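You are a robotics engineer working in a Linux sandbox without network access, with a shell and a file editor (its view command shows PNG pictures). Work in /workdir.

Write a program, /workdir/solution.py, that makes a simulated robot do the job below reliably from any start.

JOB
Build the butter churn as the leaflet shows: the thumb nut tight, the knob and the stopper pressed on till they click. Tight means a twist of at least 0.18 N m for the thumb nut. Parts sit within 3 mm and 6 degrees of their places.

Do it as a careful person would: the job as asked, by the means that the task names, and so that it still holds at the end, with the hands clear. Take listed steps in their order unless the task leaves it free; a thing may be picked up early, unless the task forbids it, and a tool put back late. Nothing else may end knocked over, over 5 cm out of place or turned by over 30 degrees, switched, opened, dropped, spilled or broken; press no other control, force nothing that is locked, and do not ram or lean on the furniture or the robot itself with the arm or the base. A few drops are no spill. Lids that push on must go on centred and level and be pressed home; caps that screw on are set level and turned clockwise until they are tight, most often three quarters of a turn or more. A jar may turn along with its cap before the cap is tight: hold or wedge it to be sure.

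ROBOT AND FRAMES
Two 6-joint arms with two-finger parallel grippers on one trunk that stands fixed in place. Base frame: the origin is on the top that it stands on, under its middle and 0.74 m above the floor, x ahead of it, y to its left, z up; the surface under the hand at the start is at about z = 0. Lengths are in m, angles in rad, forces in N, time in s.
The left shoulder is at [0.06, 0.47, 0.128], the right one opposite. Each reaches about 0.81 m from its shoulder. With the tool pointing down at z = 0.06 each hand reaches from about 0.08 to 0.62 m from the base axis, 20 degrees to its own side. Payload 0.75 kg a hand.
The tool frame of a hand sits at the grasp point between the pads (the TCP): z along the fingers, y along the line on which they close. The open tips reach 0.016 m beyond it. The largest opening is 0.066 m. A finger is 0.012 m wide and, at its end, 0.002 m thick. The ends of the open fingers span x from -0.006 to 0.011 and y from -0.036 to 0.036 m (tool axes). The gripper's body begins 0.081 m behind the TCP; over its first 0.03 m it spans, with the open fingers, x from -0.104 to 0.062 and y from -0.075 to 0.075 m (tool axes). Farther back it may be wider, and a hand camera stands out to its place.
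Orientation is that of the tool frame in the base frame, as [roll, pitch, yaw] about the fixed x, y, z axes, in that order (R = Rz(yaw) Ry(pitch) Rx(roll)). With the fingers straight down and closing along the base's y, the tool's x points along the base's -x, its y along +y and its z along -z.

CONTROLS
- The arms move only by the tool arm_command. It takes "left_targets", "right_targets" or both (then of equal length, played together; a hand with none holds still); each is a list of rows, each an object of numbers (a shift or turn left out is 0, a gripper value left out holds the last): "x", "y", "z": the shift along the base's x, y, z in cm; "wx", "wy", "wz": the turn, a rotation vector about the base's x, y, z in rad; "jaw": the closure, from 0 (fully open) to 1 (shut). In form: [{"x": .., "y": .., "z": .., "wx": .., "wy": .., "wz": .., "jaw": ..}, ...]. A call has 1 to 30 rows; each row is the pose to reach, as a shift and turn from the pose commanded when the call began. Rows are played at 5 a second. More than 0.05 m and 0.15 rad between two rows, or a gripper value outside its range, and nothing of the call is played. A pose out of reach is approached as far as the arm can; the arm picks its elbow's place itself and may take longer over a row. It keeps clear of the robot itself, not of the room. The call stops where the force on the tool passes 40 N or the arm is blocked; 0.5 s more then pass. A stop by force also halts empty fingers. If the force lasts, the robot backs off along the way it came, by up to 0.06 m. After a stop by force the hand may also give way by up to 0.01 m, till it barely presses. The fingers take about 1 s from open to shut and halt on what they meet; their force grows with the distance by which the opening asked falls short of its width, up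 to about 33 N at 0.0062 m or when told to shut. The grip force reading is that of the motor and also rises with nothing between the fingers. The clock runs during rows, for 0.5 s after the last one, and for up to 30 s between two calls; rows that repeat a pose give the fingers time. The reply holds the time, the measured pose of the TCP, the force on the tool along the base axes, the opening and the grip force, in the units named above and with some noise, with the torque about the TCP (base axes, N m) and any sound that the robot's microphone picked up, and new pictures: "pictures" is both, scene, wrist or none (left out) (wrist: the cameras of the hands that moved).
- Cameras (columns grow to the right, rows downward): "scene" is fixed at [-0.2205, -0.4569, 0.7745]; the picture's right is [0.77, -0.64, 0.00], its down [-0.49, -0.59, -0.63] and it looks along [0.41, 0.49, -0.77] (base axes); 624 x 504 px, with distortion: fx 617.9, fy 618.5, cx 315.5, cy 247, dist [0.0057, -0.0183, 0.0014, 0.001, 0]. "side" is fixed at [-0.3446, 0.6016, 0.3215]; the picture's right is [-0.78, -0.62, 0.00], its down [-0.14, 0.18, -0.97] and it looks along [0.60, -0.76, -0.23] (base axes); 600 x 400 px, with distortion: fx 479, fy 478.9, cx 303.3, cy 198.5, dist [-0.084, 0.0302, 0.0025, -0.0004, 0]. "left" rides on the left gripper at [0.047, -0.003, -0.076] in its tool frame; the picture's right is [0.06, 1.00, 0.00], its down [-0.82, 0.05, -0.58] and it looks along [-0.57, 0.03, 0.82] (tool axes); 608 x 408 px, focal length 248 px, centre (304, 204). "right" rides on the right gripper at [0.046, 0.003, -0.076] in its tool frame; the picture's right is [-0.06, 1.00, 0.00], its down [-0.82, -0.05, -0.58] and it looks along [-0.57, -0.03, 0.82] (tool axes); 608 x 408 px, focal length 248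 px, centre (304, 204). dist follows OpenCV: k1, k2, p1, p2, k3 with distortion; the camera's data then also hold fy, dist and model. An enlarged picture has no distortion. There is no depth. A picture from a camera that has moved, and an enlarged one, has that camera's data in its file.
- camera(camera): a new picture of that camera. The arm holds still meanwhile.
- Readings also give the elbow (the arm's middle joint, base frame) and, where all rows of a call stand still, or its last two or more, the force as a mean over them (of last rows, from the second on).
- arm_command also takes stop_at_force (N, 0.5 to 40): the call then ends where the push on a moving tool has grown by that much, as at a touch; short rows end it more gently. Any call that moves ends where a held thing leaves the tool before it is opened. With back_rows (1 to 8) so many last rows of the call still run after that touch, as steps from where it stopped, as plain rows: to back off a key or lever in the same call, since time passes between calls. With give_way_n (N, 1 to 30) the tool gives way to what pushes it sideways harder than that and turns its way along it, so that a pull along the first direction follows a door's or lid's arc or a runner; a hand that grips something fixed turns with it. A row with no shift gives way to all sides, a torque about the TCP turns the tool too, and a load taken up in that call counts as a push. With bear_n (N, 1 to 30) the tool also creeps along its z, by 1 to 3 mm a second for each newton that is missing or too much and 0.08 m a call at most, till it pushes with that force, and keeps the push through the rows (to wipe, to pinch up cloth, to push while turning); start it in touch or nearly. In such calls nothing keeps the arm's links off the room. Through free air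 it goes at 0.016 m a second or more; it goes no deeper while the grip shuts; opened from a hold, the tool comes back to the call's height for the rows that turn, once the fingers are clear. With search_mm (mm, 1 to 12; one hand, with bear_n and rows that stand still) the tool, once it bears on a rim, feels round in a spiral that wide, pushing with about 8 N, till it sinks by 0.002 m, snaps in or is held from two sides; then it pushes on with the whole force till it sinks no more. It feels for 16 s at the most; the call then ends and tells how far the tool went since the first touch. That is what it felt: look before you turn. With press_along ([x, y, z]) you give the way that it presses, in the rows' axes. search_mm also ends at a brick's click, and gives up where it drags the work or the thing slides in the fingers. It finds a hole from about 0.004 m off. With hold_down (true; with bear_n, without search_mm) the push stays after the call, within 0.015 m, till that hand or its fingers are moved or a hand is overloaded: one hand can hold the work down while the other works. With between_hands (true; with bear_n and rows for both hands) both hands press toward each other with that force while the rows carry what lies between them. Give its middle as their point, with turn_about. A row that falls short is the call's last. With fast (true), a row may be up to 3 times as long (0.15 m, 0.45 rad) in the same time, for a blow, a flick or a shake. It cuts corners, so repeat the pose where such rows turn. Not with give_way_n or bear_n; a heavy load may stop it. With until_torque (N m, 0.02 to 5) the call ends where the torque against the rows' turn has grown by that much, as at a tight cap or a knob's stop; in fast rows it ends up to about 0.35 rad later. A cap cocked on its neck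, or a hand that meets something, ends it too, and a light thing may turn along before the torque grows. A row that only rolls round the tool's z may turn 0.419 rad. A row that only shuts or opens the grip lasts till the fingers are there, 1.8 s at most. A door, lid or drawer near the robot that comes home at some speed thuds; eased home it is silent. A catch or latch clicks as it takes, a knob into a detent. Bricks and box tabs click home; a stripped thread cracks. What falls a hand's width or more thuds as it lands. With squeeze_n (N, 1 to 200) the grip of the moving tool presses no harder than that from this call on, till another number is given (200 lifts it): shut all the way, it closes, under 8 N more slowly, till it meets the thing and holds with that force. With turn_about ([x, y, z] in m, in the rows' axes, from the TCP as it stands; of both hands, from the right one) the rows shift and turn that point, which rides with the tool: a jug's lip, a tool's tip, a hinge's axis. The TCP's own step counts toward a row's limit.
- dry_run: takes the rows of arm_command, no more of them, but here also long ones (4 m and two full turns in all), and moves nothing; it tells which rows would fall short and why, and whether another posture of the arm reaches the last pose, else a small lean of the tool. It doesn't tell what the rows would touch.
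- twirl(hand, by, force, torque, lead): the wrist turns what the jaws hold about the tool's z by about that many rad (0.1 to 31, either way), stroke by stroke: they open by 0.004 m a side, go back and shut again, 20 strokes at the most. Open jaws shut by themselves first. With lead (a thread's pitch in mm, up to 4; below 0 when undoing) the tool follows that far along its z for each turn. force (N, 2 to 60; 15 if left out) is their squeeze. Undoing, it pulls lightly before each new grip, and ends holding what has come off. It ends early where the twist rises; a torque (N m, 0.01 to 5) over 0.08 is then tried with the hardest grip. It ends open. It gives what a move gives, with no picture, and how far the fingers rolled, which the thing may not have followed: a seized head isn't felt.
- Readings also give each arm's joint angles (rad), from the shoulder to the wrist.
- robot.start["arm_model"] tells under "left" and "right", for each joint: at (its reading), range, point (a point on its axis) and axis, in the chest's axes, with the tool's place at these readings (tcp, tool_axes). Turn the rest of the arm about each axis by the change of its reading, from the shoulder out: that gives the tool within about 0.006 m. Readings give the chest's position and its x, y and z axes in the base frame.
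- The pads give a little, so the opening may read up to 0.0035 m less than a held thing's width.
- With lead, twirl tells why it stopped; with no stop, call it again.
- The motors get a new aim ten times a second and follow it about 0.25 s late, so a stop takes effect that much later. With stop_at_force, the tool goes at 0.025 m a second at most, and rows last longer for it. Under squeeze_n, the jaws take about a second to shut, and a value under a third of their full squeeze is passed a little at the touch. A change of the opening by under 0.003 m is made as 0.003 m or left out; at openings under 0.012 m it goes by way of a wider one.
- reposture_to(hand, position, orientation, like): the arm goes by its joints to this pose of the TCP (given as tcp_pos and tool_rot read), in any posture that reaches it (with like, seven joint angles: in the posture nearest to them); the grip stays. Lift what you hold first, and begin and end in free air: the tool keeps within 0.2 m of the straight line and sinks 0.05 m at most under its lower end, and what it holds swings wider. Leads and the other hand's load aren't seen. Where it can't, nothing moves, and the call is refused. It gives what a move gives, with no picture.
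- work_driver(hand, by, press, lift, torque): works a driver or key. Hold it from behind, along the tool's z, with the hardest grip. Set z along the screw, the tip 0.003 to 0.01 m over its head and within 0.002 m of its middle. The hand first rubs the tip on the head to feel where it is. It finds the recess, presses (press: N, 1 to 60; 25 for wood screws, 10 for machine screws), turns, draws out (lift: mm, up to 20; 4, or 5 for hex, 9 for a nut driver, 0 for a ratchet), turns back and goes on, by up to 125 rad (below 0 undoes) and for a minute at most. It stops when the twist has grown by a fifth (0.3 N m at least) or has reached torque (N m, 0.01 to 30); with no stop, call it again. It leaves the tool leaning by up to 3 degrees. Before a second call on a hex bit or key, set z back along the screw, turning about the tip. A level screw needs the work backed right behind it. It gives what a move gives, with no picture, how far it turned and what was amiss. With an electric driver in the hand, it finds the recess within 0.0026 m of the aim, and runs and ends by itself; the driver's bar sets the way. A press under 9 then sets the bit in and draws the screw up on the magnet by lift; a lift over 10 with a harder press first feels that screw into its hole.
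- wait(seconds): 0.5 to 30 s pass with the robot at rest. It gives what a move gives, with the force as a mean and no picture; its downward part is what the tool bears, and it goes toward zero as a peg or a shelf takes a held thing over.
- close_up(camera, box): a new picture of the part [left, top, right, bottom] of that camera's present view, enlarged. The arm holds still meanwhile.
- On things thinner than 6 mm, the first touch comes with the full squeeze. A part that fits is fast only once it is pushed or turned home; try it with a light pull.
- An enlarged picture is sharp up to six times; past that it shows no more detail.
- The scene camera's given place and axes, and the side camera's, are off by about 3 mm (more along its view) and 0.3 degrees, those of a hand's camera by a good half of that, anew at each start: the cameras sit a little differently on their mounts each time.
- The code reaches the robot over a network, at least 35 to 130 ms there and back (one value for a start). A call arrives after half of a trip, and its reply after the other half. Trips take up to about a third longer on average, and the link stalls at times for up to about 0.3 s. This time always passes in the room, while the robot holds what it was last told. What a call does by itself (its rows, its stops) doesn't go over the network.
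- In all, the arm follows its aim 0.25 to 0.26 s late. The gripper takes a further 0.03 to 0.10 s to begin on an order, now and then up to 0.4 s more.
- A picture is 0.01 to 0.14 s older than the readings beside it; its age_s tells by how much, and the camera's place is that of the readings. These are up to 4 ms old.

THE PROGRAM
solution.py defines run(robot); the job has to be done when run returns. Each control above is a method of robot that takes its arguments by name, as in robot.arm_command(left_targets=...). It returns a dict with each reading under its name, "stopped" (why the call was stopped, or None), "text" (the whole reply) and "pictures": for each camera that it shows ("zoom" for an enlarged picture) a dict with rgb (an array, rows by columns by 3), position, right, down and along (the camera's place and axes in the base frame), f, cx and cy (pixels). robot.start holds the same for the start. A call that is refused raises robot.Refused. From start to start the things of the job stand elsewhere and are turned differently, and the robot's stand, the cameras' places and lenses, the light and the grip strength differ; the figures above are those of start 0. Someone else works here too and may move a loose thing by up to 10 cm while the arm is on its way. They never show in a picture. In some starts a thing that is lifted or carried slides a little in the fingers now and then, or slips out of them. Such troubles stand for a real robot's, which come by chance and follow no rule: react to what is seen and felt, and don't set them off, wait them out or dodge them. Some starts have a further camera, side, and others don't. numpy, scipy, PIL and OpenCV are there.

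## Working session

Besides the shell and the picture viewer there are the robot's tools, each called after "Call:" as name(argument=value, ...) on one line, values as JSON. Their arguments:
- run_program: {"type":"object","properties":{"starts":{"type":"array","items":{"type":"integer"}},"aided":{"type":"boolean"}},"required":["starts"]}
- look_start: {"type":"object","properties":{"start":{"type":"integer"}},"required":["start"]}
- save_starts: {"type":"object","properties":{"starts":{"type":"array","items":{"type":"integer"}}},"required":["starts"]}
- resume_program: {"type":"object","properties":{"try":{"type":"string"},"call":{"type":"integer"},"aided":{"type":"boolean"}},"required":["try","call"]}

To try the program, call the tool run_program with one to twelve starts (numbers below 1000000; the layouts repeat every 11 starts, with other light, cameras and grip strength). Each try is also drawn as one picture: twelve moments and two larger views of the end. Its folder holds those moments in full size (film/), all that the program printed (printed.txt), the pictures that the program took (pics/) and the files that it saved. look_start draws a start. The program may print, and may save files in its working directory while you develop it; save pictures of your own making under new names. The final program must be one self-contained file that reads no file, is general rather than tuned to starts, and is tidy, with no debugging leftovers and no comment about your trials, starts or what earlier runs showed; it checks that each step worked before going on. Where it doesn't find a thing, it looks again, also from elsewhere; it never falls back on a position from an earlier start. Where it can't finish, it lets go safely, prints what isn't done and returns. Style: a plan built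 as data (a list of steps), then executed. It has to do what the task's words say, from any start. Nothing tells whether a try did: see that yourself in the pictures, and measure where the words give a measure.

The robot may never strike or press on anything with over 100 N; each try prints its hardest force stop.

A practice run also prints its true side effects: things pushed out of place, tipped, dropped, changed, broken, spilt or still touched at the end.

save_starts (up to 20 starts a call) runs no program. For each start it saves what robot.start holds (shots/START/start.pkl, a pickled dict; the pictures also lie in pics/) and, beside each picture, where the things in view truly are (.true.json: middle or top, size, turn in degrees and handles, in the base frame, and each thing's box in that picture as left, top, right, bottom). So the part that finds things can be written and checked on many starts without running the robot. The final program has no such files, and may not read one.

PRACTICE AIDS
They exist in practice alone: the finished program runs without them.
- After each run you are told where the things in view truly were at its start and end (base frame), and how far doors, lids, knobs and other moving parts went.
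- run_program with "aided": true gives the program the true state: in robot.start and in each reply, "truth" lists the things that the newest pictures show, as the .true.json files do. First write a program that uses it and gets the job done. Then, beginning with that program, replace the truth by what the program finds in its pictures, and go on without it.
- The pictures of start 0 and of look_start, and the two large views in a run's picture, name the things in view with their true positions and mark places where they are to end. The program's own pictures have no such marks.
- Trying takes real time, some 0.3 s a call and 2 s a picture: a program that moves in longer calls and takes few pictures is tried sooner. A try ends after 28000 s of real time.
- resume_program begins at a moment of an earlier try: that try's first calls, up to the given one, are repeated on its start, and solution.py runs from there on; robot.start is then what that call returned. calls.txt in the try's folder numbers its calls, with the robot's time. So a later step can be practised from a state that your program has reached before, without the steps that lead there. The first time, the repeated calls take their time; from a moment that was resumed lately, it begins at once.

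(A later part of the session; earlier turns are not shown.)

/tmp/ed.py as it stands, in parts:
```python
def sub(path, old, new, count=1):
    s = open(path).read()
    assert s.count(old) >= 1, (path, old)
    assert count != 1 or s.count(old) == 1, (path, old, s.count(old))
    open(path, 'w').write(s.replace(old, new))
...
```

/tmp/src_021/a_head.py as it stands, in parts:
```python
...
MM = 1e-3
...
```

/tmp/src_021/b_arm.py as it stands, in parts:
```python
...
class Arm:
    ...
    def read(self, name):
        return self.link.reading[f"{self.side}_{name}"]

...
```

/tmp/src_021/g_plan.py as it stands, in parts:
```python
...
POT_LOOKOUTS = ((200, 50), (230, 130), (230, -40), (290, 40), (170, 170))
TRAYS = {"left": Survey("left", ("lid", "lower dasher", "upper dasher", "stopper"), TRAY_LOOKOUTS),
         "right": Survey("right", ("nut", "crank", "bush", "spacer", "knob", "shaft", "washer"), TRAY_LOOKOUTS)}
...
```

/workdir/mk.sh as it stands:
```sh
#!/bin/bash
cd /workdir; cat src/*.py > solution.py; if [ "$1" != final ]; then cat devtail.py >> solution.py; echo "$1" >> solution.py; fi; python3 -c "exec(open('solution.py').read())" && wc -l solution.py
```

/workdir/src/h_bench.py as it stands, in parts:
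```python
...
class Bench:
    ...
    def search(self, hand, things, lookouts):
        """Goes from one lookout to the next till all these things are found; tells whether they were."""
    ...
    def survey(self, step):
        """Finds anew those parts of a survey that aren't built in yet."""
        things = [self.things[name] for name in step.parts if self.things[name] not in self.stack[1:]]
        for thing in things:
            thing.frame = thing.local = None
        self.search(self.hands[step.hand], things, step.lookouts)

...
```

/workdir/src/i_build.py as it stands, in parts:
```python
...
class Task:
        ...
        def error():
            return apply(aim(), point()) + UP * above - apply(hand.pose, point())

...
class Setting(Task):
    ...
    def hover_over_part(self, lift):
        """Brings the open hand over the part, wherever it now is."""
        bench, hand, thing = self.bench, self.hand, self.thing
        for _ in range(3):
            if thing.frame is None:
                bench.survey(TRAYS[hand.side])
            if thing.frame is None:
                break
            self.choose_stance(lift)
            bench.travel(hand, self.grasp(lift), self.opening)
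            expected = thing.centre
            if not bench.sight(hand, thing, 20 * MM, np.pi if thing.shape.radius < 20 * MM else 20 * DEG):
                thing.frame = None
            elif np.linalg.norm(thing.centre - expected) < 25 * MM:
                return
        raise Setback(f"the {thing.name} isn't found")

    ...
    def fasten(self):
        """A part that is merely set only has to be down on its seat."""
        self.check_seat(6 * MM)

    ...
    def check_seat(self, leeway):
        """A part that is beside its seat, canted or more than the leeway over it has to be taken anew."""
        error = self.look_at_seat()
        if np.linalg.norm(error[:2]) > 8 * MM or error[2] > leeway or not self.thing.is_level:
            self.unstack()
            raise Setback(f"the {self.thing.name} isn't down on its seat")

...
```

```bash
cd /workdir && cat src/d_parts.py src/g_plan.py src/h_bench.py
```

```text
def ring(bore, radius, height, outer=0.6, inner=0.5):
    return [(bore + inner, 0), (radius - outer, 0), (radius, outer), (radius, height - outer), (radius - outer, height),
            (bore + inner, height), (bore, height - inner), (bore, inner)]


GREY = ((0, 360), (0, 0.25), (0.15, 1))
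SHAPES = {
    "pot": Shape([(0, 0), (70, 0), (70, 11.5), (67, 14.5), (52, 14.5), (52, 110), (52.25, 115.6), (50.1, 115.6),
                  (50.1, 18), (10.6, 18), (10.6, 36), (6.2, 36), (5.2, 35), (5.2, 18), (0, 18)], (115.6, 52.25, 50.1)),
    "shaft": Shape([(0, 18), (10, 18), (10, 22), (3, 22), (3, 153), (2, 154), (0, 154)], (125,), GREY,
                   [(hexagon(12), 22, 125), (hexagon(8), 125, 136)], period=60 * DEG),
    "dasher": Shape([(0, 0), (13.1, 0), (13.1, 23), (12.1, 24), (0, 24)], (23.5, 13, 6.7), ((22, 52), (0.15, 0.68), (0.2, 1)),
                    [(bar(12, 37, 5.5, k * 60 * DEG), 0, 12.5) for k in range(6)], [(hexagon(12.8), 0, 24)], 60 * DEG),
    "spacer": Shape(ring(7.3, 12, 14), (14, 11.9, 7.4), ((190, 245), (0.28, 1), (0.08, 1))),
    "lid": Shape([(10.4, 0), (47, 0), (49, 2), (49, 9), (56, 9), (56, 15), (54, 17), (17, 17), (17, 26.8), (15.8, 28),
                  (11.4, 28), (10.4, 27)], (15, 56), ((8, 36), (0.3, 0.9), (0.12, 1)),
                 holes=[(disc(9.2, 34.6), 0, 17)], period=360 * DEG),
    "bush": Shape([(7.3, 0), (8.9, 0), (9.9, 1), (9.9, 12), (15, 12), (15, 19.4), (14.4, 20), (7.3, 20)], (20, 15, 7.3),
                  ((0, 360), (0, 0.25), (0.3, 1))),
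    "stopper": Shape([(0, 0), (7, 0), (8.5, 1.5), (8.5, 10), (12, 10), (12, 22.5), (10.5, 24), (0, 24)], (22.5, 12),
                     ((100, 150), (0.33, 1), (0.08, 1))),
    "crank": Shape([(0, 0), (12, 0), (12, 11.4), (11.4, 12), (0, 12)], (12, 12, 4.5), ((-15, 14), (0.42, 1), (0.12, 1)),
                   [([(7, -7.4), (58.5, -7.4), (61.7, -6.1), (63, -2.9), (63, 2.9), (61.7, 6.1), (58.5, 7.4), (7, 7.4)], 2, 10),
                    (disc(3, 55), 10, 23.5)], [(hexagon(8.5, 0), 0, 12)], 360 * DEG),
    "washer": Shape(ring(3.5, 11, 3, 0.5), (2.7, 11, 3.7), GREY),
    "nut": Shape([(3.3, 0), (7.6, 0), (7.6, 4), (14.4, 4), (14.4, 15), (3.3, 15)], (15, 14.4, 3.3),
                 ((32, 58), (0.5, 1), (0.15, 1))),
    "knob": Shape([(0, 0), (8.8, 0), (9.2, 6.5), (11.5, 20.8), (11.5, 28.5), (8.9, 34), (0, 34)], (27, 11.5),
                  ((0, 360), (0, 0.4), (0, 0.38))),
}


class Fingers:
    """The two fingers at an opening, in the tool's frame: their outline and its sharp stretches."""

    OUTLINE = np.array([(8.3, 0, 16), (-1.3, 0, 16), (-30, 7, -72), (0, 90, -80), (23, 60, -40), (23, 30, -40),
                        (16.5, 21, -26), (8.3, 1.8, 16)]) * MM
    LINES = np.array([[(8.3, 0, 15.9), (-1.3, 0, 15.9)], [(-1.3, 0, 16), (-22.8, 5.3, -50)],
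                      [(8.3, 1.8, 16), (14.5, 15.7, -15)]]) * MM
    face = np.zeros(3)

    def __init__(self, opening):
        self.outlines = [(self.OUTLINE + [0, opening / 2, 0]) * [1, side, 1] for side in (1, -1)]
        self.lines = np.vstack([(self.LINES + [0, opening / 2, 0]) * [1, side, 1] for side in (1, -1)])

    def edges(self, eye):
        return np.vstack([Shape.stroke(start, end, 0.7 * MM) for start, end in self.lines])


# ---------------------------------------------------------------- the plan (lengths in mm, angles in degrees)

@dataclass(frozen=True)
class Grip:
    """How a part is taken: the height of the fingertips over its foot, its width there, the leans and sways of the
    hand in order of choice, and, if they matter, the hand's possible yaws and its best one from the part's heading."""
    tips: float
    width: float
    leans: tuple = (18, 24, 12, 6, 0, -10)
    yaws: tuple = ()
    facing: float = None
    sways: tuple = (0,)
    squeeze: float = 20
    pad: float = 2.5


@dataclass(frozen=True)
class Survey:
    """A hand finds parts, the plainest first, from lookouts that are given as x and the distance to its own side."""
    hand: str
    parts: tuple
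    lookouts: tuple
    kind = "survey"


@dataclass(frozen=True)
class Shift:
    """The pot is slid by its rim, if need be, to within the x and y where both hands reach it well."""
    hand: str
    low: tuple
    high: tuple
    kind = "shift"


@dataclass(frozen=True)
class Gate:
    """A close fit: the part that sets its place, the height at which it begins, how well a part has to be centred on
    it and how deep it goes before it counts as in. If the held part hides much of the guide, the stack is followed
    by a landmark, and the guide itself only if enough of it peeps out."""
    guide: str
    height: float
    tolerance: float = 0.8
    depth: float = 3.5
    landmark: str = None
    peeps: bool = False


@dataclass(frozen=True)
class Step:
    """A part goes through its gates to a seat with its foot at a height over the table, radius from the guide's axis.
    It is let go drop above that. key is its angle to the shaft's flats, heading the way it had best point.
    To see the stack, the hand first stands ahead of it or beside it."""
    part: str
    hand: str
    grip: Grip
    foot: float
    gates: tuple
    radius: float = 0.0
    drop: float = 1.0
    key: float = None
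    heading: float = None
    ahead: float = 25.0
    beside: float = 0.0
    kind: str = "set"


ACROSS_FLATS = tuple(range(30, 360, 60))
DASHER = Grip(15.5, 26.2, yaws=ACROSS_FLATS)
CRANK = Grip(4, 24, (18, 24, 12, 6, 0), (-20, -10, 0, 10, 20), 5, (0, 5, 9, -5, -9))
SHOULDER = Gate("shaft", 145)
STUD = Gate("shaft", 174, 0.6, landmark="lid")
PIN = Gate("crank", 168.5, depth=6.5, landmark="lid", peeps=True)
TRAY_LOOKOUTS = ((150, 240), (250, 280), (190, 150), (200, 360), (280, 130), (270, 380))
POT_LOOKOUTS = ((200, 50), (230, 130), (230, -40), (290, 40), (170, 170))
TRAYS = {"left": Survey("left", ("lid", "lower dasher", "upper dasher", "stopper"), TRAY_LOOKOUTS),
         "right": Survey("right", ("nut", "crank", "bush", "spacer", "knob", "shaft", "washer"), TRAY_LOOKOUTS)}
RECENTRE_POT = Shift("right", (186, -74), (240, 3))

PLAN = [
    TRAYS["left"],
    Survey("right", ("pot",), POT_LOOKOUTS),
    TRAYS["right"],
    Shift("right", (193, -66), (232, -5)),
    Step("shaft", "right", Grip(100, 12, (0, 5, 10), ACROSS_FLATS, squeeze=33), 20, (Gate("pot", 37),), drop=0, ahead=0),
    RECENTRE_POT,
    Step("lower dasher", "left", DASHER, 42.5, (SHOULDER,), drop=35, key=0, ahead=45),
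    Step("spacer", "right", Grip(4, 24), 66.5, (SHOULDER,), drop=22),
    Step("upper dasher", "left", DASHER, 80.5, (SHOULDER,), drop=3, key=0, ahead=45),
    Step("lid", "left", Grip(19.5, 34, (20, 25, 15), tuple(range(0, 360, 10)), 50), 107.5,
         (Gate("shaft", 145, 1.5), Gate("pot", 115.6, 1.0, landmark="shaft")), heading=25, ahead=0, beside=125),
    Step("bush", "right", Grip(13, 30), 123.7, (SHOULDER, Gate("lid", 135.5))),
    Step("stopper", "left", Grip(14, 24), 114.5, (Gate("lid", 124.5),), radius=34.6, drop=2, kind="press"),
    Step("crank", "right", CRANK, 145, (Gate("shaft", 156),), key=30),
    Step("washer", "right", Grip(-2, 22, squeeze=33), 157, (replace(STUD, peeps=True),), drop=8),
    Step("nut", "right", Grip(5.5, 28.8, (0,), pad=0.5), 160, (STUD,), kind="screw"),
    Step("knob", "right", Grip(14, 23), 155, (PIN,), radius=55, drop=4, kind="press"),
]

# The heights at which the parts stand at first, and the radius and height of the holders that some stand on.
FEET = {"pot": 0, "shaft": 4, "lower dasher": 4, "spacer": 4, "upper dasher": 4, "lid": 4, "bush": 4, "stopper": 4,
        "crank": 4, "washer": 14, "nut": 4, "knob": 4}
HOLDERS = {"shaft": (17, 22), "washer": (8, 17)}
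LOOKOUT_HEIGHT = 225
REST = (200, 300, 240)


# ---------------------------------------------------------------- finding things and moving among them

LEAST_SCORE = {"shaft": 0.3, "washer": 0.42, "lower dasher": 0.3, "upper dasher": 0.3, "lid": 0.35, "crank": 0.4}
CLEARANCE = 15 * MM
SIDE_ROOM = 582 * MM
LEVELS = np.array([0, 80, 110, 140, 170, 200, 240, 280, 320]) * MM


def fence_gap(balls):
    """How far the balls stay from the slanted space at the back, where the leaflet stands."""
    x, y, z, radius = np.moveaxis(balls, -1, 0)
    return np.max([(0.33 + 0.5 * z - x) / np.hypot(1, 0.5), np.abs(y + 0.05) - 0.26, z - 0.27], 0) - radius


def column_gap(balls, top, radius):
    radial = np.linalg.norm(balls[..., :2] - top[:2], axis=-1) - radius
    above = balls[..., 2] - top[2]
    return np.where((radial > 0) & (above > 0), np.hypot(radial, above), np.maximum(radial, above)) - balls[..., 3]


class Bench:
    """The hands, the things, and the stack of those that are built together."""

    def __init__(self, robot):
        self.link = Link(robot)
        self.hands = {side: Hand(self.link, side) for side in ("left", "right")}
        self.things = {name: Thing(name, foot * MM) for name, foot in FEET.items()}
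        self.stack = [self.things["pot"]]
        self.holders = {}

    def other(self, hand):
        return self.hands["left" if hand.side == "right" else "right"]

    @property
    def base(self):
        """The part by which the stack is best found."""
        return self.things["lid" if self.things["lid"] in self.stack else "pot"]

    @property
    def top(self):
        return max(member.foot + member.shape.height for member in self.stack)

    def standing(self):
        return [thing for thing in self.things.values() if isinstance(thing.frame, Snapshot)]

    def under(self, point):
        """The parts of the stack that lie under and round a point on it."""
        return [member for member in self.stack
                if point[2] > 60 * MM and np.linalg.norm((member.centre - point)[:2]) < member.shape.radius]

    def columns(self, spared=()):
        """The top and the radius of a column round each thing that stands and each empty holder."""
        return [*self.holders.values(), *((thing.pose[:3, 3] + UP * thing.shape.height, thing.shape.radius)
                                          for thing in self.standing() if thing not in spared)]

    def gaps(self, hand, path, spared=(), opening=None):
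        """For each obstacle, how far the hand stays from it at each point of a path."""
        balls = np.array([hand.balls(joints, opening) for joints in path])
        theirs = self.other(hand).balls()
        between = np.linalg.norm(balls[..., None, :3] - theirs[:, :3], axis=-1) - balls[..., None, 3] - theirs[:, 3]
        _, y, z, radius = np.moveaxis(balls, -1, 0)
        gaps = [fence_gap(balls), between.min(-1), z - radius + 10 * MM, SIDE_ROOM - np.abs(y) - radius]
        return np.array(gaps + [column_gap(balls, *column) for column in self.columns(spared)]).min(-1)

    def route(self, hand, goal, opening):
        """The lowest clear way to a pose: straight up, across, and straight down."""
        origin = hand.pose
        rises, drops = (np.unique(np.maximum(LEVELS - end[2, 3], 0)) for end in (origin, goal))
        for rise, drop in sorted(itertools.product(rises, drops), key=sum):
            over = hand.solve(shifted(goal, UP * drop))
            if over is None:
                continue
            try:
                path = hand.line(shifted(origin, UP * rise), 30 * MM) if rise else [hand.joints]
                path += hand.arc(path[-1], over) + (hand.line(goal, 25 * MM, over) if drop else [])
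            except Setback:
                continue
            gaps = self.gaps(hand, [hand.joints] + path, opening=max(opening or 0, hand.opening))
            if (gaps.min(1) > np.minimum(CLEARANCE, gaps[:, [0, -1]].min(1)) - 3 * MM).all() and hand.permits(path):
                return path
        raise Setback(f"the {hand.side} hand has no clear way to {np.round(goal[:3, 3], 3)}")

    def travel(self, hand, goal, opening=None):
        if not hand.follow(self.route(hand, goal, opening), opening):
            raise hand.fell_short()

    def stand_at(self, hand, x, side, z):
        position = np.array([x, side if hand.side == "left" else -side, z]) * MM
        if hand.held:
            position[2] += hand.held.local[2, 3]
        self.travel(hand, pose(position, hand_rotation(0, 12 * DEG)), None if hand.held else WIDEST)

    def rest(self, hand):
        if np.linalg.norm(np.abs(hand.pose[:3, 3]) - np.array(REST) * MM) > 30 * MM:
            self.stand_at(hand, *REST)

    def blinds(self, view, thing, alone=False):
        """What may hide a thing in a view, as it moves alone or with its stack."""
        camera, held = inverse(view.frame.pose), view.frame.hand.held
        if thing is held:
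            return []
        others = [other for other in self.stack if other.frame and other is not thing and (thing in self.stack or other.name == "pot")]
        anchor = apply(camera, thing.centre) if others and thing in self.stack and not alone else None
        return [(other.shape, camera @ other.pose, anchor) for other in others] + ([(held.shape, camera @ held.pose, None)] if held else [])

    def match(self, view, thing, guess, span, slack, tilt, spin, alone=False):
        """The best fit of a thing near a guess in the base frame."""
        blinds, hinge = self.blinds(view, thing, alone), thing.hinge if alone else None
        fits = locate(view, thing.shape, inverse(view.frame.pose) @ guess, span, slack, tilt, spin, blinds, hinge=hinge)
        return max(fits, key=lambda fit: fit.score * fit.count / (fit.count + 15), default=Fit(guess))

    @staticmethod
    def holds_up(thing, fit):
        return fit.score > LEAST_SCORE.get(thing.name, 0.45) and fit.count > 25

    def see(self, view, thing, span, slack, tilt, spin=0.0, alone=False):
        """Finds a thing again near where it was, moved alone or with its stack; tells whether it is there."""
        fit = self.match(view, thing, thing.pose, span, slack, tilt, spin, alone)
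        if not self.holds_up(thing, fit):
            return False
        if alone:
            thing.place(view.frame, view.frame.pose @ fit.pose)
        else:
            self.shift_with(thing, view.frame, view.frame.pose @ fit.pose)
        return True

    def sight(self, hand, thing, span, spin=0.0):
        """Looks anew at a standing thing and learns from it; tells whether it is there."""
        before = thing.centre
        view = hand.look(thing.surroundings(min(span, 15 * MM), max(thing.shape.face[2] - 70 * MM, 0)))
        if not any(self.see(view, thing, reach, 8 * MM, 2 * DEG, spin) for reach in (span, 8 * MM)):
            return False
        self.see(view, thing, 2 * MM, 8 * MM, 3 * DEG, min(spin, 6 * DEG))
        thing.stay += np.linalg.norm((thing.centre - before)[:2]) > 25 * MM
        hand.note(thing)
        return True

    def glance(self, hand):
        """Where this hand sees the middle of the stack; what the other hand knows of it stays as it is."""
        known = [(member, member.frame, member.local) for member in self.stack]
        seen, centre = self.sight(hand, self.base, 30 * MM), self.base.centre
        for member, frame, local in known:
            member.frame, member.local = frame, local
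        if not seen:
            raise Setback("the churn isn't seen from the side")
        return centre

    def is_free(self, thing, placed):
        """Whether a thing could stand at this place, where no other known one does."""
        taken = [(top, 20 * MM) for name, (top, _) in self.holders.items() if name != thing.name]
        taken += [(other.pose[:3, 3], max(20 * MM, 0.7 * other.shape.outline[:, 0].max())) for other in self.standing() if other is not thing]
        return thing in self.stack or all(np.linalg.norm((placed[:3, 3] - place)[:2]) > reach for place, reach in taken)

    def likely_places(self, views, thing):
        """The poses at which a thing may stand in these (view, middle, span), the likeliest first."""
        found = []
        for view, middle, span in views:
            camera = view.frame.pose
            guess = inverse(camera) @ pose([*middle, thing.foot])
            for fit in locate(view, thing.shape, guess, span, 6 * MM, 2 * DEG, np.pi, self.blinds(view, thing), int(span / 0.025)):
                placed = upright(camera @ fit.pose, thing.shape.face)
                if fit.score > 0.22 and fit.share > 0.4 and self.is_free(thing, placed):
                    found.append((fit.score * fit.share, placed))
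        places = []
        for _, placed in sorted(found, key=lambda pair: -pair[0]):
            if all(np.linalg.norm((placed - other)[:3, 3]) > 10 * MM for other in places):
                places.append(placed)
        return places

    def pick_out(self, hand, views, thing):
        """Looks closer at the likeliest places of a thing in wide views; tells whether it is at one of them."""
        best = None
        for placed in self.likely_places(views, thing)[:3]:
            trial = Thing(thing.name, thing.foot)
            trial.place(Snapshot(hand), placed)
            view = hand.look(trial.surroundings(8 * MM))
            spin, share = (np.pi, 0.6) if thing.shape.radius < 20 * MM else (8 * DEG, 0.3)
            closer = self.match(view, thing, placed, 4 * MM, 16 * MM, 3 * DEG, spin)
            if self.holds_up(thing, closer) and closer.share > share and (best is None or closer.score > best[0].score):
                best = closer, view.frame
                if closer.score > LEAST_SCORE.get(thing.name, 0.45) + 0.1:
                    break
        if best:
            self.shift_with(thing, best[1], best[1].pose @ best[0].pose)
            thing.stay += 1
            hand.note(thing)
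        return best is not None

    def shift_with(self, thing, frame, placed):
        """Sets a thing's pose; if it is in the stack, the whole stack goes along."""
        if thing in self.stack and thing.frame:
            shift = apply(placed, thing.shape.face) - thing.centre
            for member in self.stack:
                member.place(frame, shifted(member.pose, shift))
        thing.place(frame, placed)

    def search(self, hand, things, lookouts):
        """Goes from one lookout to the next till all these things are found; tells whether they were."""
        self.rest(self.other(hand))
        for lookout in lookouts:
            try:
                self.stand_at(hand, *lookout, LOOKOUT_HEIGHT)
            except Setback:
                continue
            middle = hand.pose[:2, 3] + [0.02, 0]
            views = [(hand.look(), middle, 0.16)]
            things = [thing for thing in things if not self.pick_out(hand, views, thing)]
            if any(thing.shape.radius < 20 * MM for thing in things):
                tiles = [middle + 0.1 * np.array(step) for step in itertools.product((-1, 0, 1), repeat=2)]
                views = [(hand.look(np.c_[disc(0.07, *tile), np.full(24, 0.015)]), tile, 0.055) for tile in tiles]
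                things = [thing for thing in things if thing.shape.radius > 20 * MM or not self.pick_out(hand, views, thing)]
            if not things:
                return True
        return False

    def survey(self, step):
        """Finds anew those parts of a survey that aren't built in yet."""
        things = [self.things[name] for name in step.parts if self.things[name] not in self.stack[1:]]
        for thing in things:
            thing.frame = thing.local = None
        self.search(self.hands[step.hand], things, step.lookouts)

    def find_churn(self, hand):
        if not self.search(hand, [self.base], POT_LOOKOUTS):
            raise Setback("the churn isn't found")
```

```bash
cd /workdir && cat src/a_head.py src/b_arm.py src/f_hand.py
```

```text
import itertools
from contextlib import suppress
from dataclasses import dataclass, replace

import numpy as np
import cv2
from scipy.spatial.transform import Rotation

MM = 1e-3
DEG = np.pi / 180
UP = np.array([0.0, 0.0, 1.0])


# ---------------------------------------------------------------- rigid motions

def turn(vector):
    return Rotation.from_rotvec(vector).as_matrix()


def turn_vector(matrix):
    return Rotation.from_matrix(matrix).as_rotvec()


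def pose(position=(0, 0, 0), rotation=None):
    matrix = np.eye(4)
    matrix[:3, 3] = position
    if rotation is not None:
        matrix[:3, :3] = rotation
    return matrix


def inverse(matrix):
    return pose(-matrix[:3, :3].T @ matrix[:3, 3], matrix[:3, :3].T)


def apply(matrix, points):
    return np.asarray(points, float) @ matrix[:3, :3].T + matrix[:3, 3]


def shifted(matrix, shift):
    return pose(shift) @ matrix


def spun(matrix, angle):
    return matrix @ pose(rotation=turn(UP * angle))


def unit(vector):
    return vector / (np.linalg.norm(vector, axis=-1, keepdims=True) + 1e-12)


def wrap(angle, period=2 * np.pi):
    return (angle + period / 2) % period - period / 2


def swing(source, goal):
    """The shortest rotation that takes one direction to another."""
    axis = np.cross(source, goal)
    return turn(unit(axis) * np.arctan2(np.linalg.norm(axis), source @ goal))


def heading(matrix):
    return np.arctan2(matrix[1, 0], matrix[0, 0])


def upright(matrix, pivot):
    """The same pose, tipped about one of its points till its z axis is vertical."""
    return pose(apply(matrix, pivot), swing(matrix[:3, 2], UP) @ matrix[:3, :3]) @ pose(-pivot)


def tipped(matrix, pivot, point, shift):
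    """The same pose, tipped about one of its points so that another goes by a shift."""
    lever = matrix[:3, :3] @ (point - pivot)
    return pose(apply(matrix, pivot), swing(lever, lever + shift) @ matrix[:3, :3]) @ pose(-pivot)


def hand_rotation(yaw, lean=0.0, sway=0.0):
    """Fingers down, turned about the vertical, leant about the line on which they close and swayed along it."""
    return turn(UP * yaw) @ turn([-sway, 0, 0]) @ turn([0, lean, 0]) @ np.diag([-1.0, 1.0, -1.0])


def yaw_of(tool):
    return np.arctan2(-tool[0, 1], tool[1, 1])


# ---------------------------------------------------------------- arms

JOINTS = [0, 1, 3, 4, 5, 6]
HALF_DEADBAND = np.array([3.5, 17.0, 5.0, 4.0, 5.5, 6.0]) * 1e-3
WAIST_LIMIT = 1.315
WIDEST = 66 * MM


class Setback(Exception):
    """A step didn't go as it should; it may be tried again."""


class Link:
    """The robot with its newest readings and the sounds heard so far."""

    def __init__(self, robot):
        self.robot, self.reading, self.sounds = robot, robot.start, []

    def call(self, name, **arguments):
        try:
            reply = getattr(self.robot, name)(**arguments)
        except self.robot.Refused as refusal:
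            raise Setback(f"{name} was refused: {refusal}") from None
        if "left_tcp_pos" in reply:
            self.reading = reply
        if "heard" in reply:
            self.sounds.append(str(reply["heard"]))
        return reply


class Chain:
    """Kinematics of one arm."""

    def __init__(self, start, side):
        model = start["arm_model"][side]
        chest = pose(start["chest position"], Rotation.from_matrix(np.array(start["chest axes"]).T).as_matrix())
        self.zero = np.array(model["at"])[JOINTS]
        self.limits = np.array(model["range"])[JOINTS]
        self.limits[0, 1] = WAIST_LIMIT
        self.points = apply(chest, np.array(model["point"])[JOINTS])
        self.axes = unit(np.array(model["axis"])[JOINTS] @ chest[:3, :3].T)
        self.tool = chest @ pose(model["tcp"], Rotation.from_matrix(np.array(model["tool_axes"]).T).as_matrix())

    def forward(self, joints, jacobian=False):
        turns = turn(self.axes * (joints - self.zero)[:, None])
        carried, axes, points = np.eye(4), np.zeros((6, 3)), np.zeros((6, 3))
        for j, (point, rotation) in enumerate(zip(self.points, turns)):
            axes[j], points[j] = carried[:3, :3] @ self.axes[j], apply(carried, point)
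            carried = carried @ pose(point - rotation @ point, rotation)
        tool = carried @ self.tool
        return (tool, np.vstack([np.cross(axes, tool[:3, 3] - points).T, axes.T])) if jacobian else tool

    def joint_point(self, joints, index):
        point = self.points[index]
        for j in reversed(range(index)):
            point = self.points[j] + turn(self.axes[j] * (joints[j] - self.zero[j])) @ (point - self.points[j])
        return point

    def solve(self, goal, joints):
        """Joint angles near the given ones that reach the goal, or None."""
        joints = np.array(joints, float)
        for _ in range(40):
            tool, jacobian = self.forward(joints, True)
            error = np.r_[goal[:3, 3] - tool[:3, 3], turn_vector(goal[:3, :3] @ tool[:3, :3].T)]
            if np.abs(error).max() < 1e-5:
                return joints
            step = np.linalg.solve(jacobian.T @ jacobian + 1e-7 * np.eye(6), jacobian.T @ error)
            joints += step * min(1.0, 0.4 / np.abs(step).max())
        return None

    def upright_posture(self, goal):
        """Joint angles with the elbow up and the wrist bent down that come near the goal."""
        joints = np.array([1.0, 0.1, 2.0, 0.0, 1.0, 0.0])
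        joints[5] = heading(inverse(self.forward(joints)) @ goal) * np.sign(self.axes[5] @ self.tool[:3, 2])
        return joints


class Arm:
    """Moves one arm. Its true joint angles are the read ones plus offsets. Each joint's command leads its goal
    by that joint's friction band, whose middle and width are learnt on the way."""

    def __init__(self, link, side):
        self.link, self.side = link, side
        self.chain = Chain(link.robot.start, side)
        self.offsets = np.zeros(6)
        self.band = np.stack([np.zeros(6), HALF_DEADBAND], 1)
        self.band_doubt = np.array([np.diag([0.01, 0.25 * half]) ** 2 for half in HALF_DEADBAND])
        self.joints = self.command = self.read_joints()

    def read(self, name):
        return self.link.reading[f"{self.side}_{name}"]

    def read_joints(self):
        """The joint angles, made finer by the tool's read pose."""
        joints = np.array(self.read("joint angles"))[JOINTS]
        finer = self.chain.solve(pose(self.read("tcp_pos"), Rotation.from_euler("xyz", self.read("tool_rot")).as_matrix()), joints)
        return joints if finer is None or np.abs(finer - joints).max() > 0.004 else finer

    def call(self, name, **arguments):
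        reply = self.link.call(name, **arguments)
        self.joints = self.read_joints()
        return reply

    @property
    def pose(self):
        return self.chain.forward(self.joints + self.offsets)

    @property
    def opening(self):
        return self.read("grip_width")

    def solve(self, goal, near=None, margin=0.0):
        """Read joint angles that truly bring the tool to the goal, or None."""
        joints = self.chain.solve(goal, self.chain.upright_posture(goal) if near is None else near + self.offsets)
        if joints is None:
            return None
        joints = joints - self.offsets
        if near is None:
            joints = wrap(joints)
        low, high = self.chain.limits.T
        return joints if ((joints > low + margin) & (joints < high - margin)).all() else None

    @staticmethod
    def strain(joints):
        """A cost that grows as the waist or the wrist nears its limit or the elbow straightens."""
        return 30 * max(joints[0] - WAIST_LIMIT + 0.07, 0) + 5 * max(0.65 - joints[2], 0) + 10 * max(abs(joints[5]) - 2.7, 0)

    def rows(self, commands, jaw=None):
        origin = self.chain.forward(self.command)
        rows = []
        for command in commands:
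            goal = self.chain.forward(command)
            values = np.r_[100 * (goal[:3, 3] - origin[:3, 3]), turn_vector(goal[:3, :3] @ origin[:3, :3].T)]
            rows.append(dict(zip(("x", "y", "z", "wx", "wy", "wz"), values.tolist())))
            if jaw is not None:
                rows[-1]["jaw"] = float(jaw)
        return rows

    def send(self, commands, opening=None, **options):
        """Plays joint commands; tells whether they were played to their end."""
        jaw = None if opening is None else np.clip(1 - opening / WIDEST, 0, 1)
        reply = self.call("arm_command", **{f"{self.side}_targets": self.rows(commands, jaw)}, **options)
        if reply["stopped"] or "out of reach" in reply["text"] or "bear_n" in options:
            self.forget_command()
        else:
            self.command = np.array(commands[-1])
        return not reply["stopped"] and "out of reach" not in reply["text"]

    def forget_command(self):
        self.command = self.joints
        self.band[:, 0] = 0
        self.band_doubt[:, 0, 0] += 0.015 ** 2

    def follow(self, path, opening=None, learn=True, **options):
        """Goes through a list of read joint angles."""
        steps = np.diff(np.vstack([self.joints, path]), axis=0)
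        travel = np.abs(steps).sum(0)
        signs = np.sign(steps) * (travel > 1.0e-3)
        commands = np.array(path) + self.band[:, 0] + self.band[:, 1] * signs
        for first in range(0, len(commands), 30):
            if not self.send(commands[first:first + 30], opening, **options):
                return False
        if learn:
            self.learn_band(signs[-1], travel)
        return True

    def learn_band(self, signs, travel):
        lead = self.command - self.joints
        for j in np.flatnonzero(signs):
            doubt = self.band_doubt[j]
            doubt += np.diag([0.001 + 0.04 * min(travel.max(), 0.8), 0.0003 + 0.002 * min(travel[j], 0.4)]) ** 2
            row = np.array([1.0, signs[j]])
            gain = doubt @ row / (row @ doubt @ row + 0.0018 ** 2)
            self.band[j] += gain * (lead[j] - row @ self.band[j])
            doubt -= np.outer(gain, row @ doubt)
        self.band[:, 1] = np.clip(self.band[:, 1], 0.3 * HALF_DEADBAND, 2.0 * HALF_DEADBAND)

    @staticmethod
    def shares(length, ease=True):
        """How far along each row lies, on a way that is so many full rows long."""
        count = int(np.ceil(max(length, 1e-3)))
        shares = np.arange(1, count + 1) / count
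        return np.r_[0.3 / count, shares[:-1], 1 - 0.3 / count, 1] if ease else shares

    def line(self, goal, stride, joints=None):
        """Joint angles along the straight line to a pose."""
        joints = self.joints if joints is None else joints
        origin = self.chain.forward(joints + self.offsets)
        shift = goal[:3, 3] - origin[:3, 3]
        spin = turn_vector(goal[:3, :3] @ origin[:3, :3].T)
        length = max(np.linalg.norm(shift) / stride, np.linalg.norm(spin) / 0.06)
        path = []
        for share in self.shares(length, np.linalg.norm(shift) > 12 * MM):
            joints = self.solve(pose(origin[:3, 3] + share * shift, turn(share * spin) @ origin[:3, :3]), joints, -0.005)
            if joints is None:
                raise Setback(f"the {self.side} arm can't reach {np.round(goal[:3, 3], 3)}")
            path.append(joints)
        return path

    def arc(self, start, end):
        """Joint angles along the way on which all joints turn evenly."""
        jacobians = [self.chain.forward(start + share * (end - start), True)[1] for share in (0, 0.5, 1)]
        speeds = np.abs(np.linalg.norm((np.array(jacobians) @ (end - start)).reshape(3, 2, 3), axis=2)).max(0)
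        return [start + share * (end - start) for share in self.shares(max(speeds[0] / 0.03, speeds[1] / 0.11))]

    def permits(self, path):
        """Whether the robot itself finds the whole path within reach."""
        rows = self.rows(path[(len(path) - 1) % 3::3][-30:])
        return "every row is in reach" in self.link.call("dry_run", **{f"{self.side}_targets": rows})["text"]

    def move(self, goal, stride=20 * MM, **options):
        if not self.follow(self.line(goal, stride), **options):
            raise self.fell_short()

    def fell_short(self):
        return Setback(f"the {self.side} arm fell short: {self.link.reading['stopped'] or 'out of reach'}")

    def slopes(self, point):
        """How a point of the tool moves, and how the tool turns, with each joint."""
        tool, jacobian = self.chain.forward(self.joints + self.offsets, True)
        return np.vstack([jacobian[:3] + np.cross(jacobian[3:].T, tool[:3, :3] @ point).T, jacobian[3:]])

    def miss(self, point, goal):
        """The shift in x and y and the turn about z that would be left, were the shoulder alone to bring
        a point of the tool to the height that it has in the goal."""
        error = np.r_[apply(goal, point) - apply(self.pose, point), turn_vector(goal[:3, :3] @ self.pose[:3, :3].T)]
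        drop = self.slopes(point)[:, 1]
        return (error - drop * error[2] / drop[2])[[0, 1, 5]]

    def shake(self, command, size, stride, fading, count):
        """Lets the wrist swing ever less about a command, going round by stride in each row."""
        phases = stride * np.arange(count) + 45 * DEG
        swings = size * fading ** np.arange(count)[:, None] * np.c_[np.zeros((count, 3)), np.cos(phases), np.sin(phases), 0 * phases]
        return self.send(list(command + swings) + [command])

    def trim(self, point, goal, tolerance):
        """Takes out the miss with the wrist alone, shaking it so that it doesn't stick."""
        for _ in range(3):
            miss = self.miss(point, goal)
            miss[2] *= abs(miss[2]) > 2 * DEG
            if np.linalg.norm(miss[:2]) < tolerance and not miss[2]:
                return
            step = np.linalg.solve(self.slopes(point)[[0, 1, 5], 3:], miss)
            step *= min(1, 0.05 / np.abs(step[:2]).max())
            if self.shake(self.joints + self.band[:, 0] + np.r_[0, 0, 0, step], 0.023, np.pi, 0.8, 9):
                self.band[:, 0] = self.command - self.joints

    def dip(self, depth, roll=0.0, **options):
        """Goes down with the shoulder alone, so that the arm stays as it was trimmed, and rolls the wrist about the
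        vertical meanwhile; tells whether it got that far."""
        slopes = self.slopes(np.zeros(3))
        step = np.array([0, -depth / slopes[2, 1], 0, 0, 0, roll * np.sign(slopes[5, 5])])
        shares = self.shares(max(abs(depth) / (3 * MM), abs(roll) / 0.12), bool(roll))
        return self.follow([self.joints + share * step for share in shares], **options)

    def grip(self, opening, squeeze=None):
        self.send([self.command] * 2, opening, **({} if squeeze is None else {"squeeze_n": squeeze}))


# ---------------------------------------------------------------- hands and things

OFFSET_DOUBT = np.array([0.7, 0.7, 0.7, 3.0, 2.0, 3.0]) * DEG
FINGER_BALLS = np.array([(3, 1, 11, 6), (1, 4, -6, 11), (-2, 9, -30, 19), (-4, 12, -60, 25)]) * MM
BODY_BALLS = np.array([(0, 50, -98, 27), (0, -50, -98, 27), (0, 0, -110, 35), (44, 0, -90, 22), (-50, 0, -103, 24),
                       (-84, 0, -103, 24), (0, 0, -155, 42), (0, 0, -200, 45)]) * MM


class Snapshot:
    """A hand camera's frame at a past moment; it follows what is learnt about the joints' offsets."""

    def __init__(self, hand):
        self.hand, self.joints = hand, hand.joints

    @property
    def pose(self):
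        return self.hand.chain.forward(self.joints + self.hand.offsets) @ inverse(self.hand.mount)


class Thing:
    """A part, known in the frame of the snapshot that showed it or of the hand that holds it.
    foot is the height at which it stands, stay the number of times it has moved, hinge a point about which it can lean."""

    def __init__(self, name, foot):
        self.name, self.shape, self.foot = name, SHAPES[name.split()[-1]], foot
        self.frame = self.local = self.hinge = None
        self.stay = 0

    @property
    def pose(self):
        placed = self.frame.pose @ self.local
        return placed if isinstance(self.frame, Hand) or self.hinge is not None else upright(placed, self.shape.face)

    @property
    def centre(self):
        return apply(self.pose, self.shape.face)

    @property
    def is_level(self):
        """Whether the rim of its foot, as last seen, is all at one height."""
        outline = self.shape.outline
        return np.linalg.norm((self.frame.pose @ self.local)[:2, 2]) * outline[outline[:, 1] == 0, 0].max() < 2.4 * MM

    def place(self, frame, placed):
        self.frame, self.local = frame, inverse(frame.pose) @ placed

    def surroundings(self, margin, lowest=0.0):
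        """Points on a cylinder round the thing, from a height up."""
        circle = disc(self.shape.radius + margin)
        return apply(self.pose, [(x, y, z) for x, y in circle for z in (lowest, self.shape.height + margin / 2)])


class Hand(Arm):
    """An arm with its gripper and camera. mount is the tool's pose in the camera's frame."""

    def __init__(self, link, side):
        super().__init__(link, side)
        view = View(link.robot.start["pictures"][side])
        self.given_mount = inverse(view.given) @ self.pose
        self.mount = refine(view, Fingers(self.opening), self.given_mount, [2 * MM] * 3 + [0.004] * 3, 16).pose
        self.focal, self.size = view.focal[0], view.size
        self.sightings = []
        self.held = None

    def box_round(self, points):
        points = apply(self.mount @ inverse(self.pose), points)
        pixels = np.clip(points[:, :2] / np.maximum(points[:, 2:], 1e-3) * self.focal + self.size / 2, 0, self.size)
        size = self.size * np.clip((np.ptp(pixels, axis=0) / self.size).max(), 1 / 6, 1)
        corner = np.clip((pixels.min(0) + pixels.max(0) - size) / 2, 0, self.size - size)
        return [int(value) for value in np.r_[corner, corner + size]]

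    def look(self, points=None):
        """A new view, enlarged as far as still shows these points."""
        box = None if points is None else self.box_round(points)
        if box is None or box[2] - box[0] > 0.85 * self.size[0]:
            view = View(self.link.call("camera", camera=self.side)["pictures"][self.side])
        else:
            view = View(self.link.call("close_up", camera=self.side, box=box)["pictures"]["zoom"])
        joints = self.chain.solve(view.given @ self.given_mount, self.joints)
        self.joints = self.joints if joints is None else joints
        view.frame = Snapshot(self)
        view.cover([apply(self.mount, outline) for outline in Fingers(self.opening).outlines])
        return view

    def note(self, thing):
        """Learns from a thing that was just seen standing at its height."""
        self.sightings.append((thing.frame.joints, thing.local, thing.shape, thing.foot, (thing.name, thing.stay)))
        del self.sightings[:-60]
        self.calibrate()

    def calibrate(self):
        """Finds the joint offsets with which the sightings stand upright, at their heights and each in one place."""
        stays = sorted({sighting[-1] for sighting in self.sightings})
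        places = np.zeros((len(stays), 2))
        for outlier in (np.inf, 10, 4, 3):
            stiffness = np.r_[OFFSET_DOUBT ** -2, np.full(places.size, 1e-3)]
            normal, pull = np.diag(stiffness), stiffness * np.r_[self.offsets, np.zeros(places.size)]
            for joints, local, shape, foot, stay in self.sightings:
                index = stays.index(stay)
                tool, jacobian = self.chain.forward(joints + self.offsets, True)
                camera = tool @ inverse(self.mount)
                point, axis = apply(camera @ local, shape.face), (camera @ local)[:3, 2]
                slopes = np.zeros((5, len(pull)))
                slopes[:3, :6] = jacobian[:3] + np.cross(jacobian[3:].T, point - tool[:3, 3]).T
                slopes[3:, :6] = np.cross(jacobian[3:].T, axis).T[:2]
                slopes[:2, 6 + 2 * index:8 + 2 * index] = -np.eye(2)
                ray, distance = unit(point - camera[:3, 3]), np.linalg.norm(point - camera[:3, 3])
                blur = (0.1 * MM + 0.0007 * distance) / max([*shape.face_radii, 6 * MM])
                weights = np.eye(5) / (2 * blur + 0.2 * DEG)
                weights[:3, :3] = ((np.eye(3) - np.outer(ray, ray)) / (0.7 * MM + 0.003 * distance)
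                                   + np.outer(ray, ray) / (0.8 * MM + (blur + 0.003) * distance))
                error = weights @ np.r_[point - np.r_[places[index], foot + shape.face[2]], axis[:2]]
                slopes = weights @ slopes
                trust = 1 / (1 + error @ error / outlier ** 2)
                normal += trust * slopes.T @ slopes
                pull += trust * slopes.T @ error
            step = np.linalg.solve(normal, -pull)
            self.offsets = self.offsets + step[:6]
            places += step[6:].reshape(-1, 2)

    def balls(self, joints=None, opening=None):
        """Centres and radii of balls that fill the hand, its forearm and what it holds."""
        joints = (self.joints if joints is None else joints) + self.offsets
        finger = FINGER_BALLS + [0, (self.opening if opening is None else opening) / 2, 0, 0]
        balls = np.vstack([finger, finger * [1, -1, 1, 1], BODY_BALLS])
        if self.held:
            creases = self.held.shape.creases
            points = apply(self.held.local, np.vstack([creases[::len(creases) // 40, :3], np.zeros(3)]))
            balls = np.vstack([balls, np.c_[points, np.full(len(points), 2 * MM)]])
        balls[:, :3] = apply(self.chain.forward(joints), balls[:, :3])
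        forearm = np.linspace(self.chain.joint_point(joints, 2), self.chain.joint_point(joints, 4), 7)
        return np.vstack([balls, np.c_[forearm, np.full(7, 35 * MM)]])
```

```bash
cd /workdir && cat /tmp/ed.py && python3 - <<'EOF'
exec(open('/tmp/ed.py').read())
sub(B,'self.check_seat(6 * MM)','self.check_seat(7.5 * MM)')
sub(B,'np.linalg.norm(error[:2]) > 8 * MM or error[2] > leeway','np.linalg.norm(error[:2]) > 10 * MM or error[2] > leeway')
sub(H,'"lower dasher": 0.3, "upper dasher": 0.3','"lower dasher": 0.26, "upper dasher": 0.26')
sub(B,'''                bench.survey(TRAYS[hand.side])
            if thing.frame is None:
                break''','''                bench.survey(TRAYS[hand.side])
            if thing.frame is None and not bench.search(hand, [thing], POT_LOOKOUTS):
                break''')
EOF
./mk.sh "" && (python3 mock.py 0 1 2 3 4 5 > /tmp/m1.txt 2>&1 & python3 mock.py 6 7 8 9 10 > /tmp/m2.txt 2>&1; wait; cat /tmp/m1.txt /tmp/m2.txt)
```

```text
def sub(path, old, new, count=1):
    s = open(path).read()
    assert s.count(old) >= 1, (path, old)
    assert count != 1 or s.count(old) == 1, (path, old, s.count(old))
    open(path, 'w').write(s.replace(old, new))
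H, B, P, A, F, V, D = ['/workdir/src/' + n + '.py' for n in ('h_bench', 'i_build', 'g_plan', 'b_arm', 'f_hand', 'e_vision', 'd_parts')]
2002 solution.py
0 12: drag yaw 90 Traceback (most recent call last):
  File "/workdir/mock.py", line 84, in <module>
    run(M); print(f"clock {M.r['clock']:.0f} pics {M.pics} cpu {time.time()-t0:.0f}")
    ~~~^^^
  File "src/i_build.py", line 635, in run
    execute(Bench(robot), PLAN)
    ~~~~~~~^^^^^^^^^^^^^^^^^^^^
  File "src/i_build.py", line 624, in execute
    setback = carry_out(TASKS[step.kind](bench, step))
  File "src/i_build.py", line 614, in carry_out
    return task.perform()
           ~~~~~~~~~~~~^^
  File "/workdir/mock.py", line 64, in perf
    try: _p(s)
         ~~^^^
  File "src/i_build.py", line 400, in perform
    self.pass_gate(gate)
    ~~~~~~~~~~~~~~^^^^^^
  File "src/i_build.py", line 320, in pass_gate
    if self.height() < inside and beside < 5 * MM and self.thing.is_level:
                                                      ^^^^^^^^^^^^^^^^^^^
  File "src/f_hand.py", line 44, in is_level
    return np.linalg.norm((self.frame.pose @ self.local)[:2, 2]) * outline[outline[:, 1] == 0, 0].max() < 2.4 * MM
                                                                   ~~~~~~~~~~~~~~~~~~~~~~~~~~~~~~~~~~^^
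    return umr_maximum(a, axis, None, out, keepdims, initial, where)
ValueError: zero-size array to reduction operation maximum which has no identity
6 12: Traceback (most recent call last):
  File "/workdir/mock.py", line 84, in <module>
    run(M); print(f"clock {M.r['clock']:.0f} pics {M.pics} cpu {time.time()-t0:.0f}")
    ~~~^^^
  File "src/i_build.py", line 635, in run
    execute(Bench(robot), PLAN)
    ~~~~~~~^^^^^^^^^^^^^^^^^^^^
  File "src/i_build.py", line 624, in execute
    setback = carry_out(TASKS[step.kind](bench, step))
  File "src/i_build.py", line 614, in carry_out
    return task.perform()
           ~~~~~~~~~~~~^^
  File "/workdir/mock.py", line 64, in perf
    try: _p(s)
         ~~^^^
  File "src/i_build.py", line 400, in perform
    self.pass_gate(gate)
    ~~~~~~~~~~~~~~^^^^^^
  File "src/i_build.py", line 320, in pass_gate
    if self.height() < inside and beside < 5 * MM and self.thing.is_level:
                                                      ^^^^^^^^^^^^^^^^^^^
  File "src/f_hand.py", line 44, in is_level
    return np.linalg.norm((self.frame.pose @ self.local)[:2, 2]) * outline[outline[:, 1] == 0, 0].max() < 2.4 * MM
                                                                   ~~~~~~~~~~~~~~~~~~~~~~~~~~~~~~~~~~^^
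    return umr_maximum(a, axis, None, out, keepdims, initial, where)
ValueError: zero-size array to reduction operation maximum which has no identity
```

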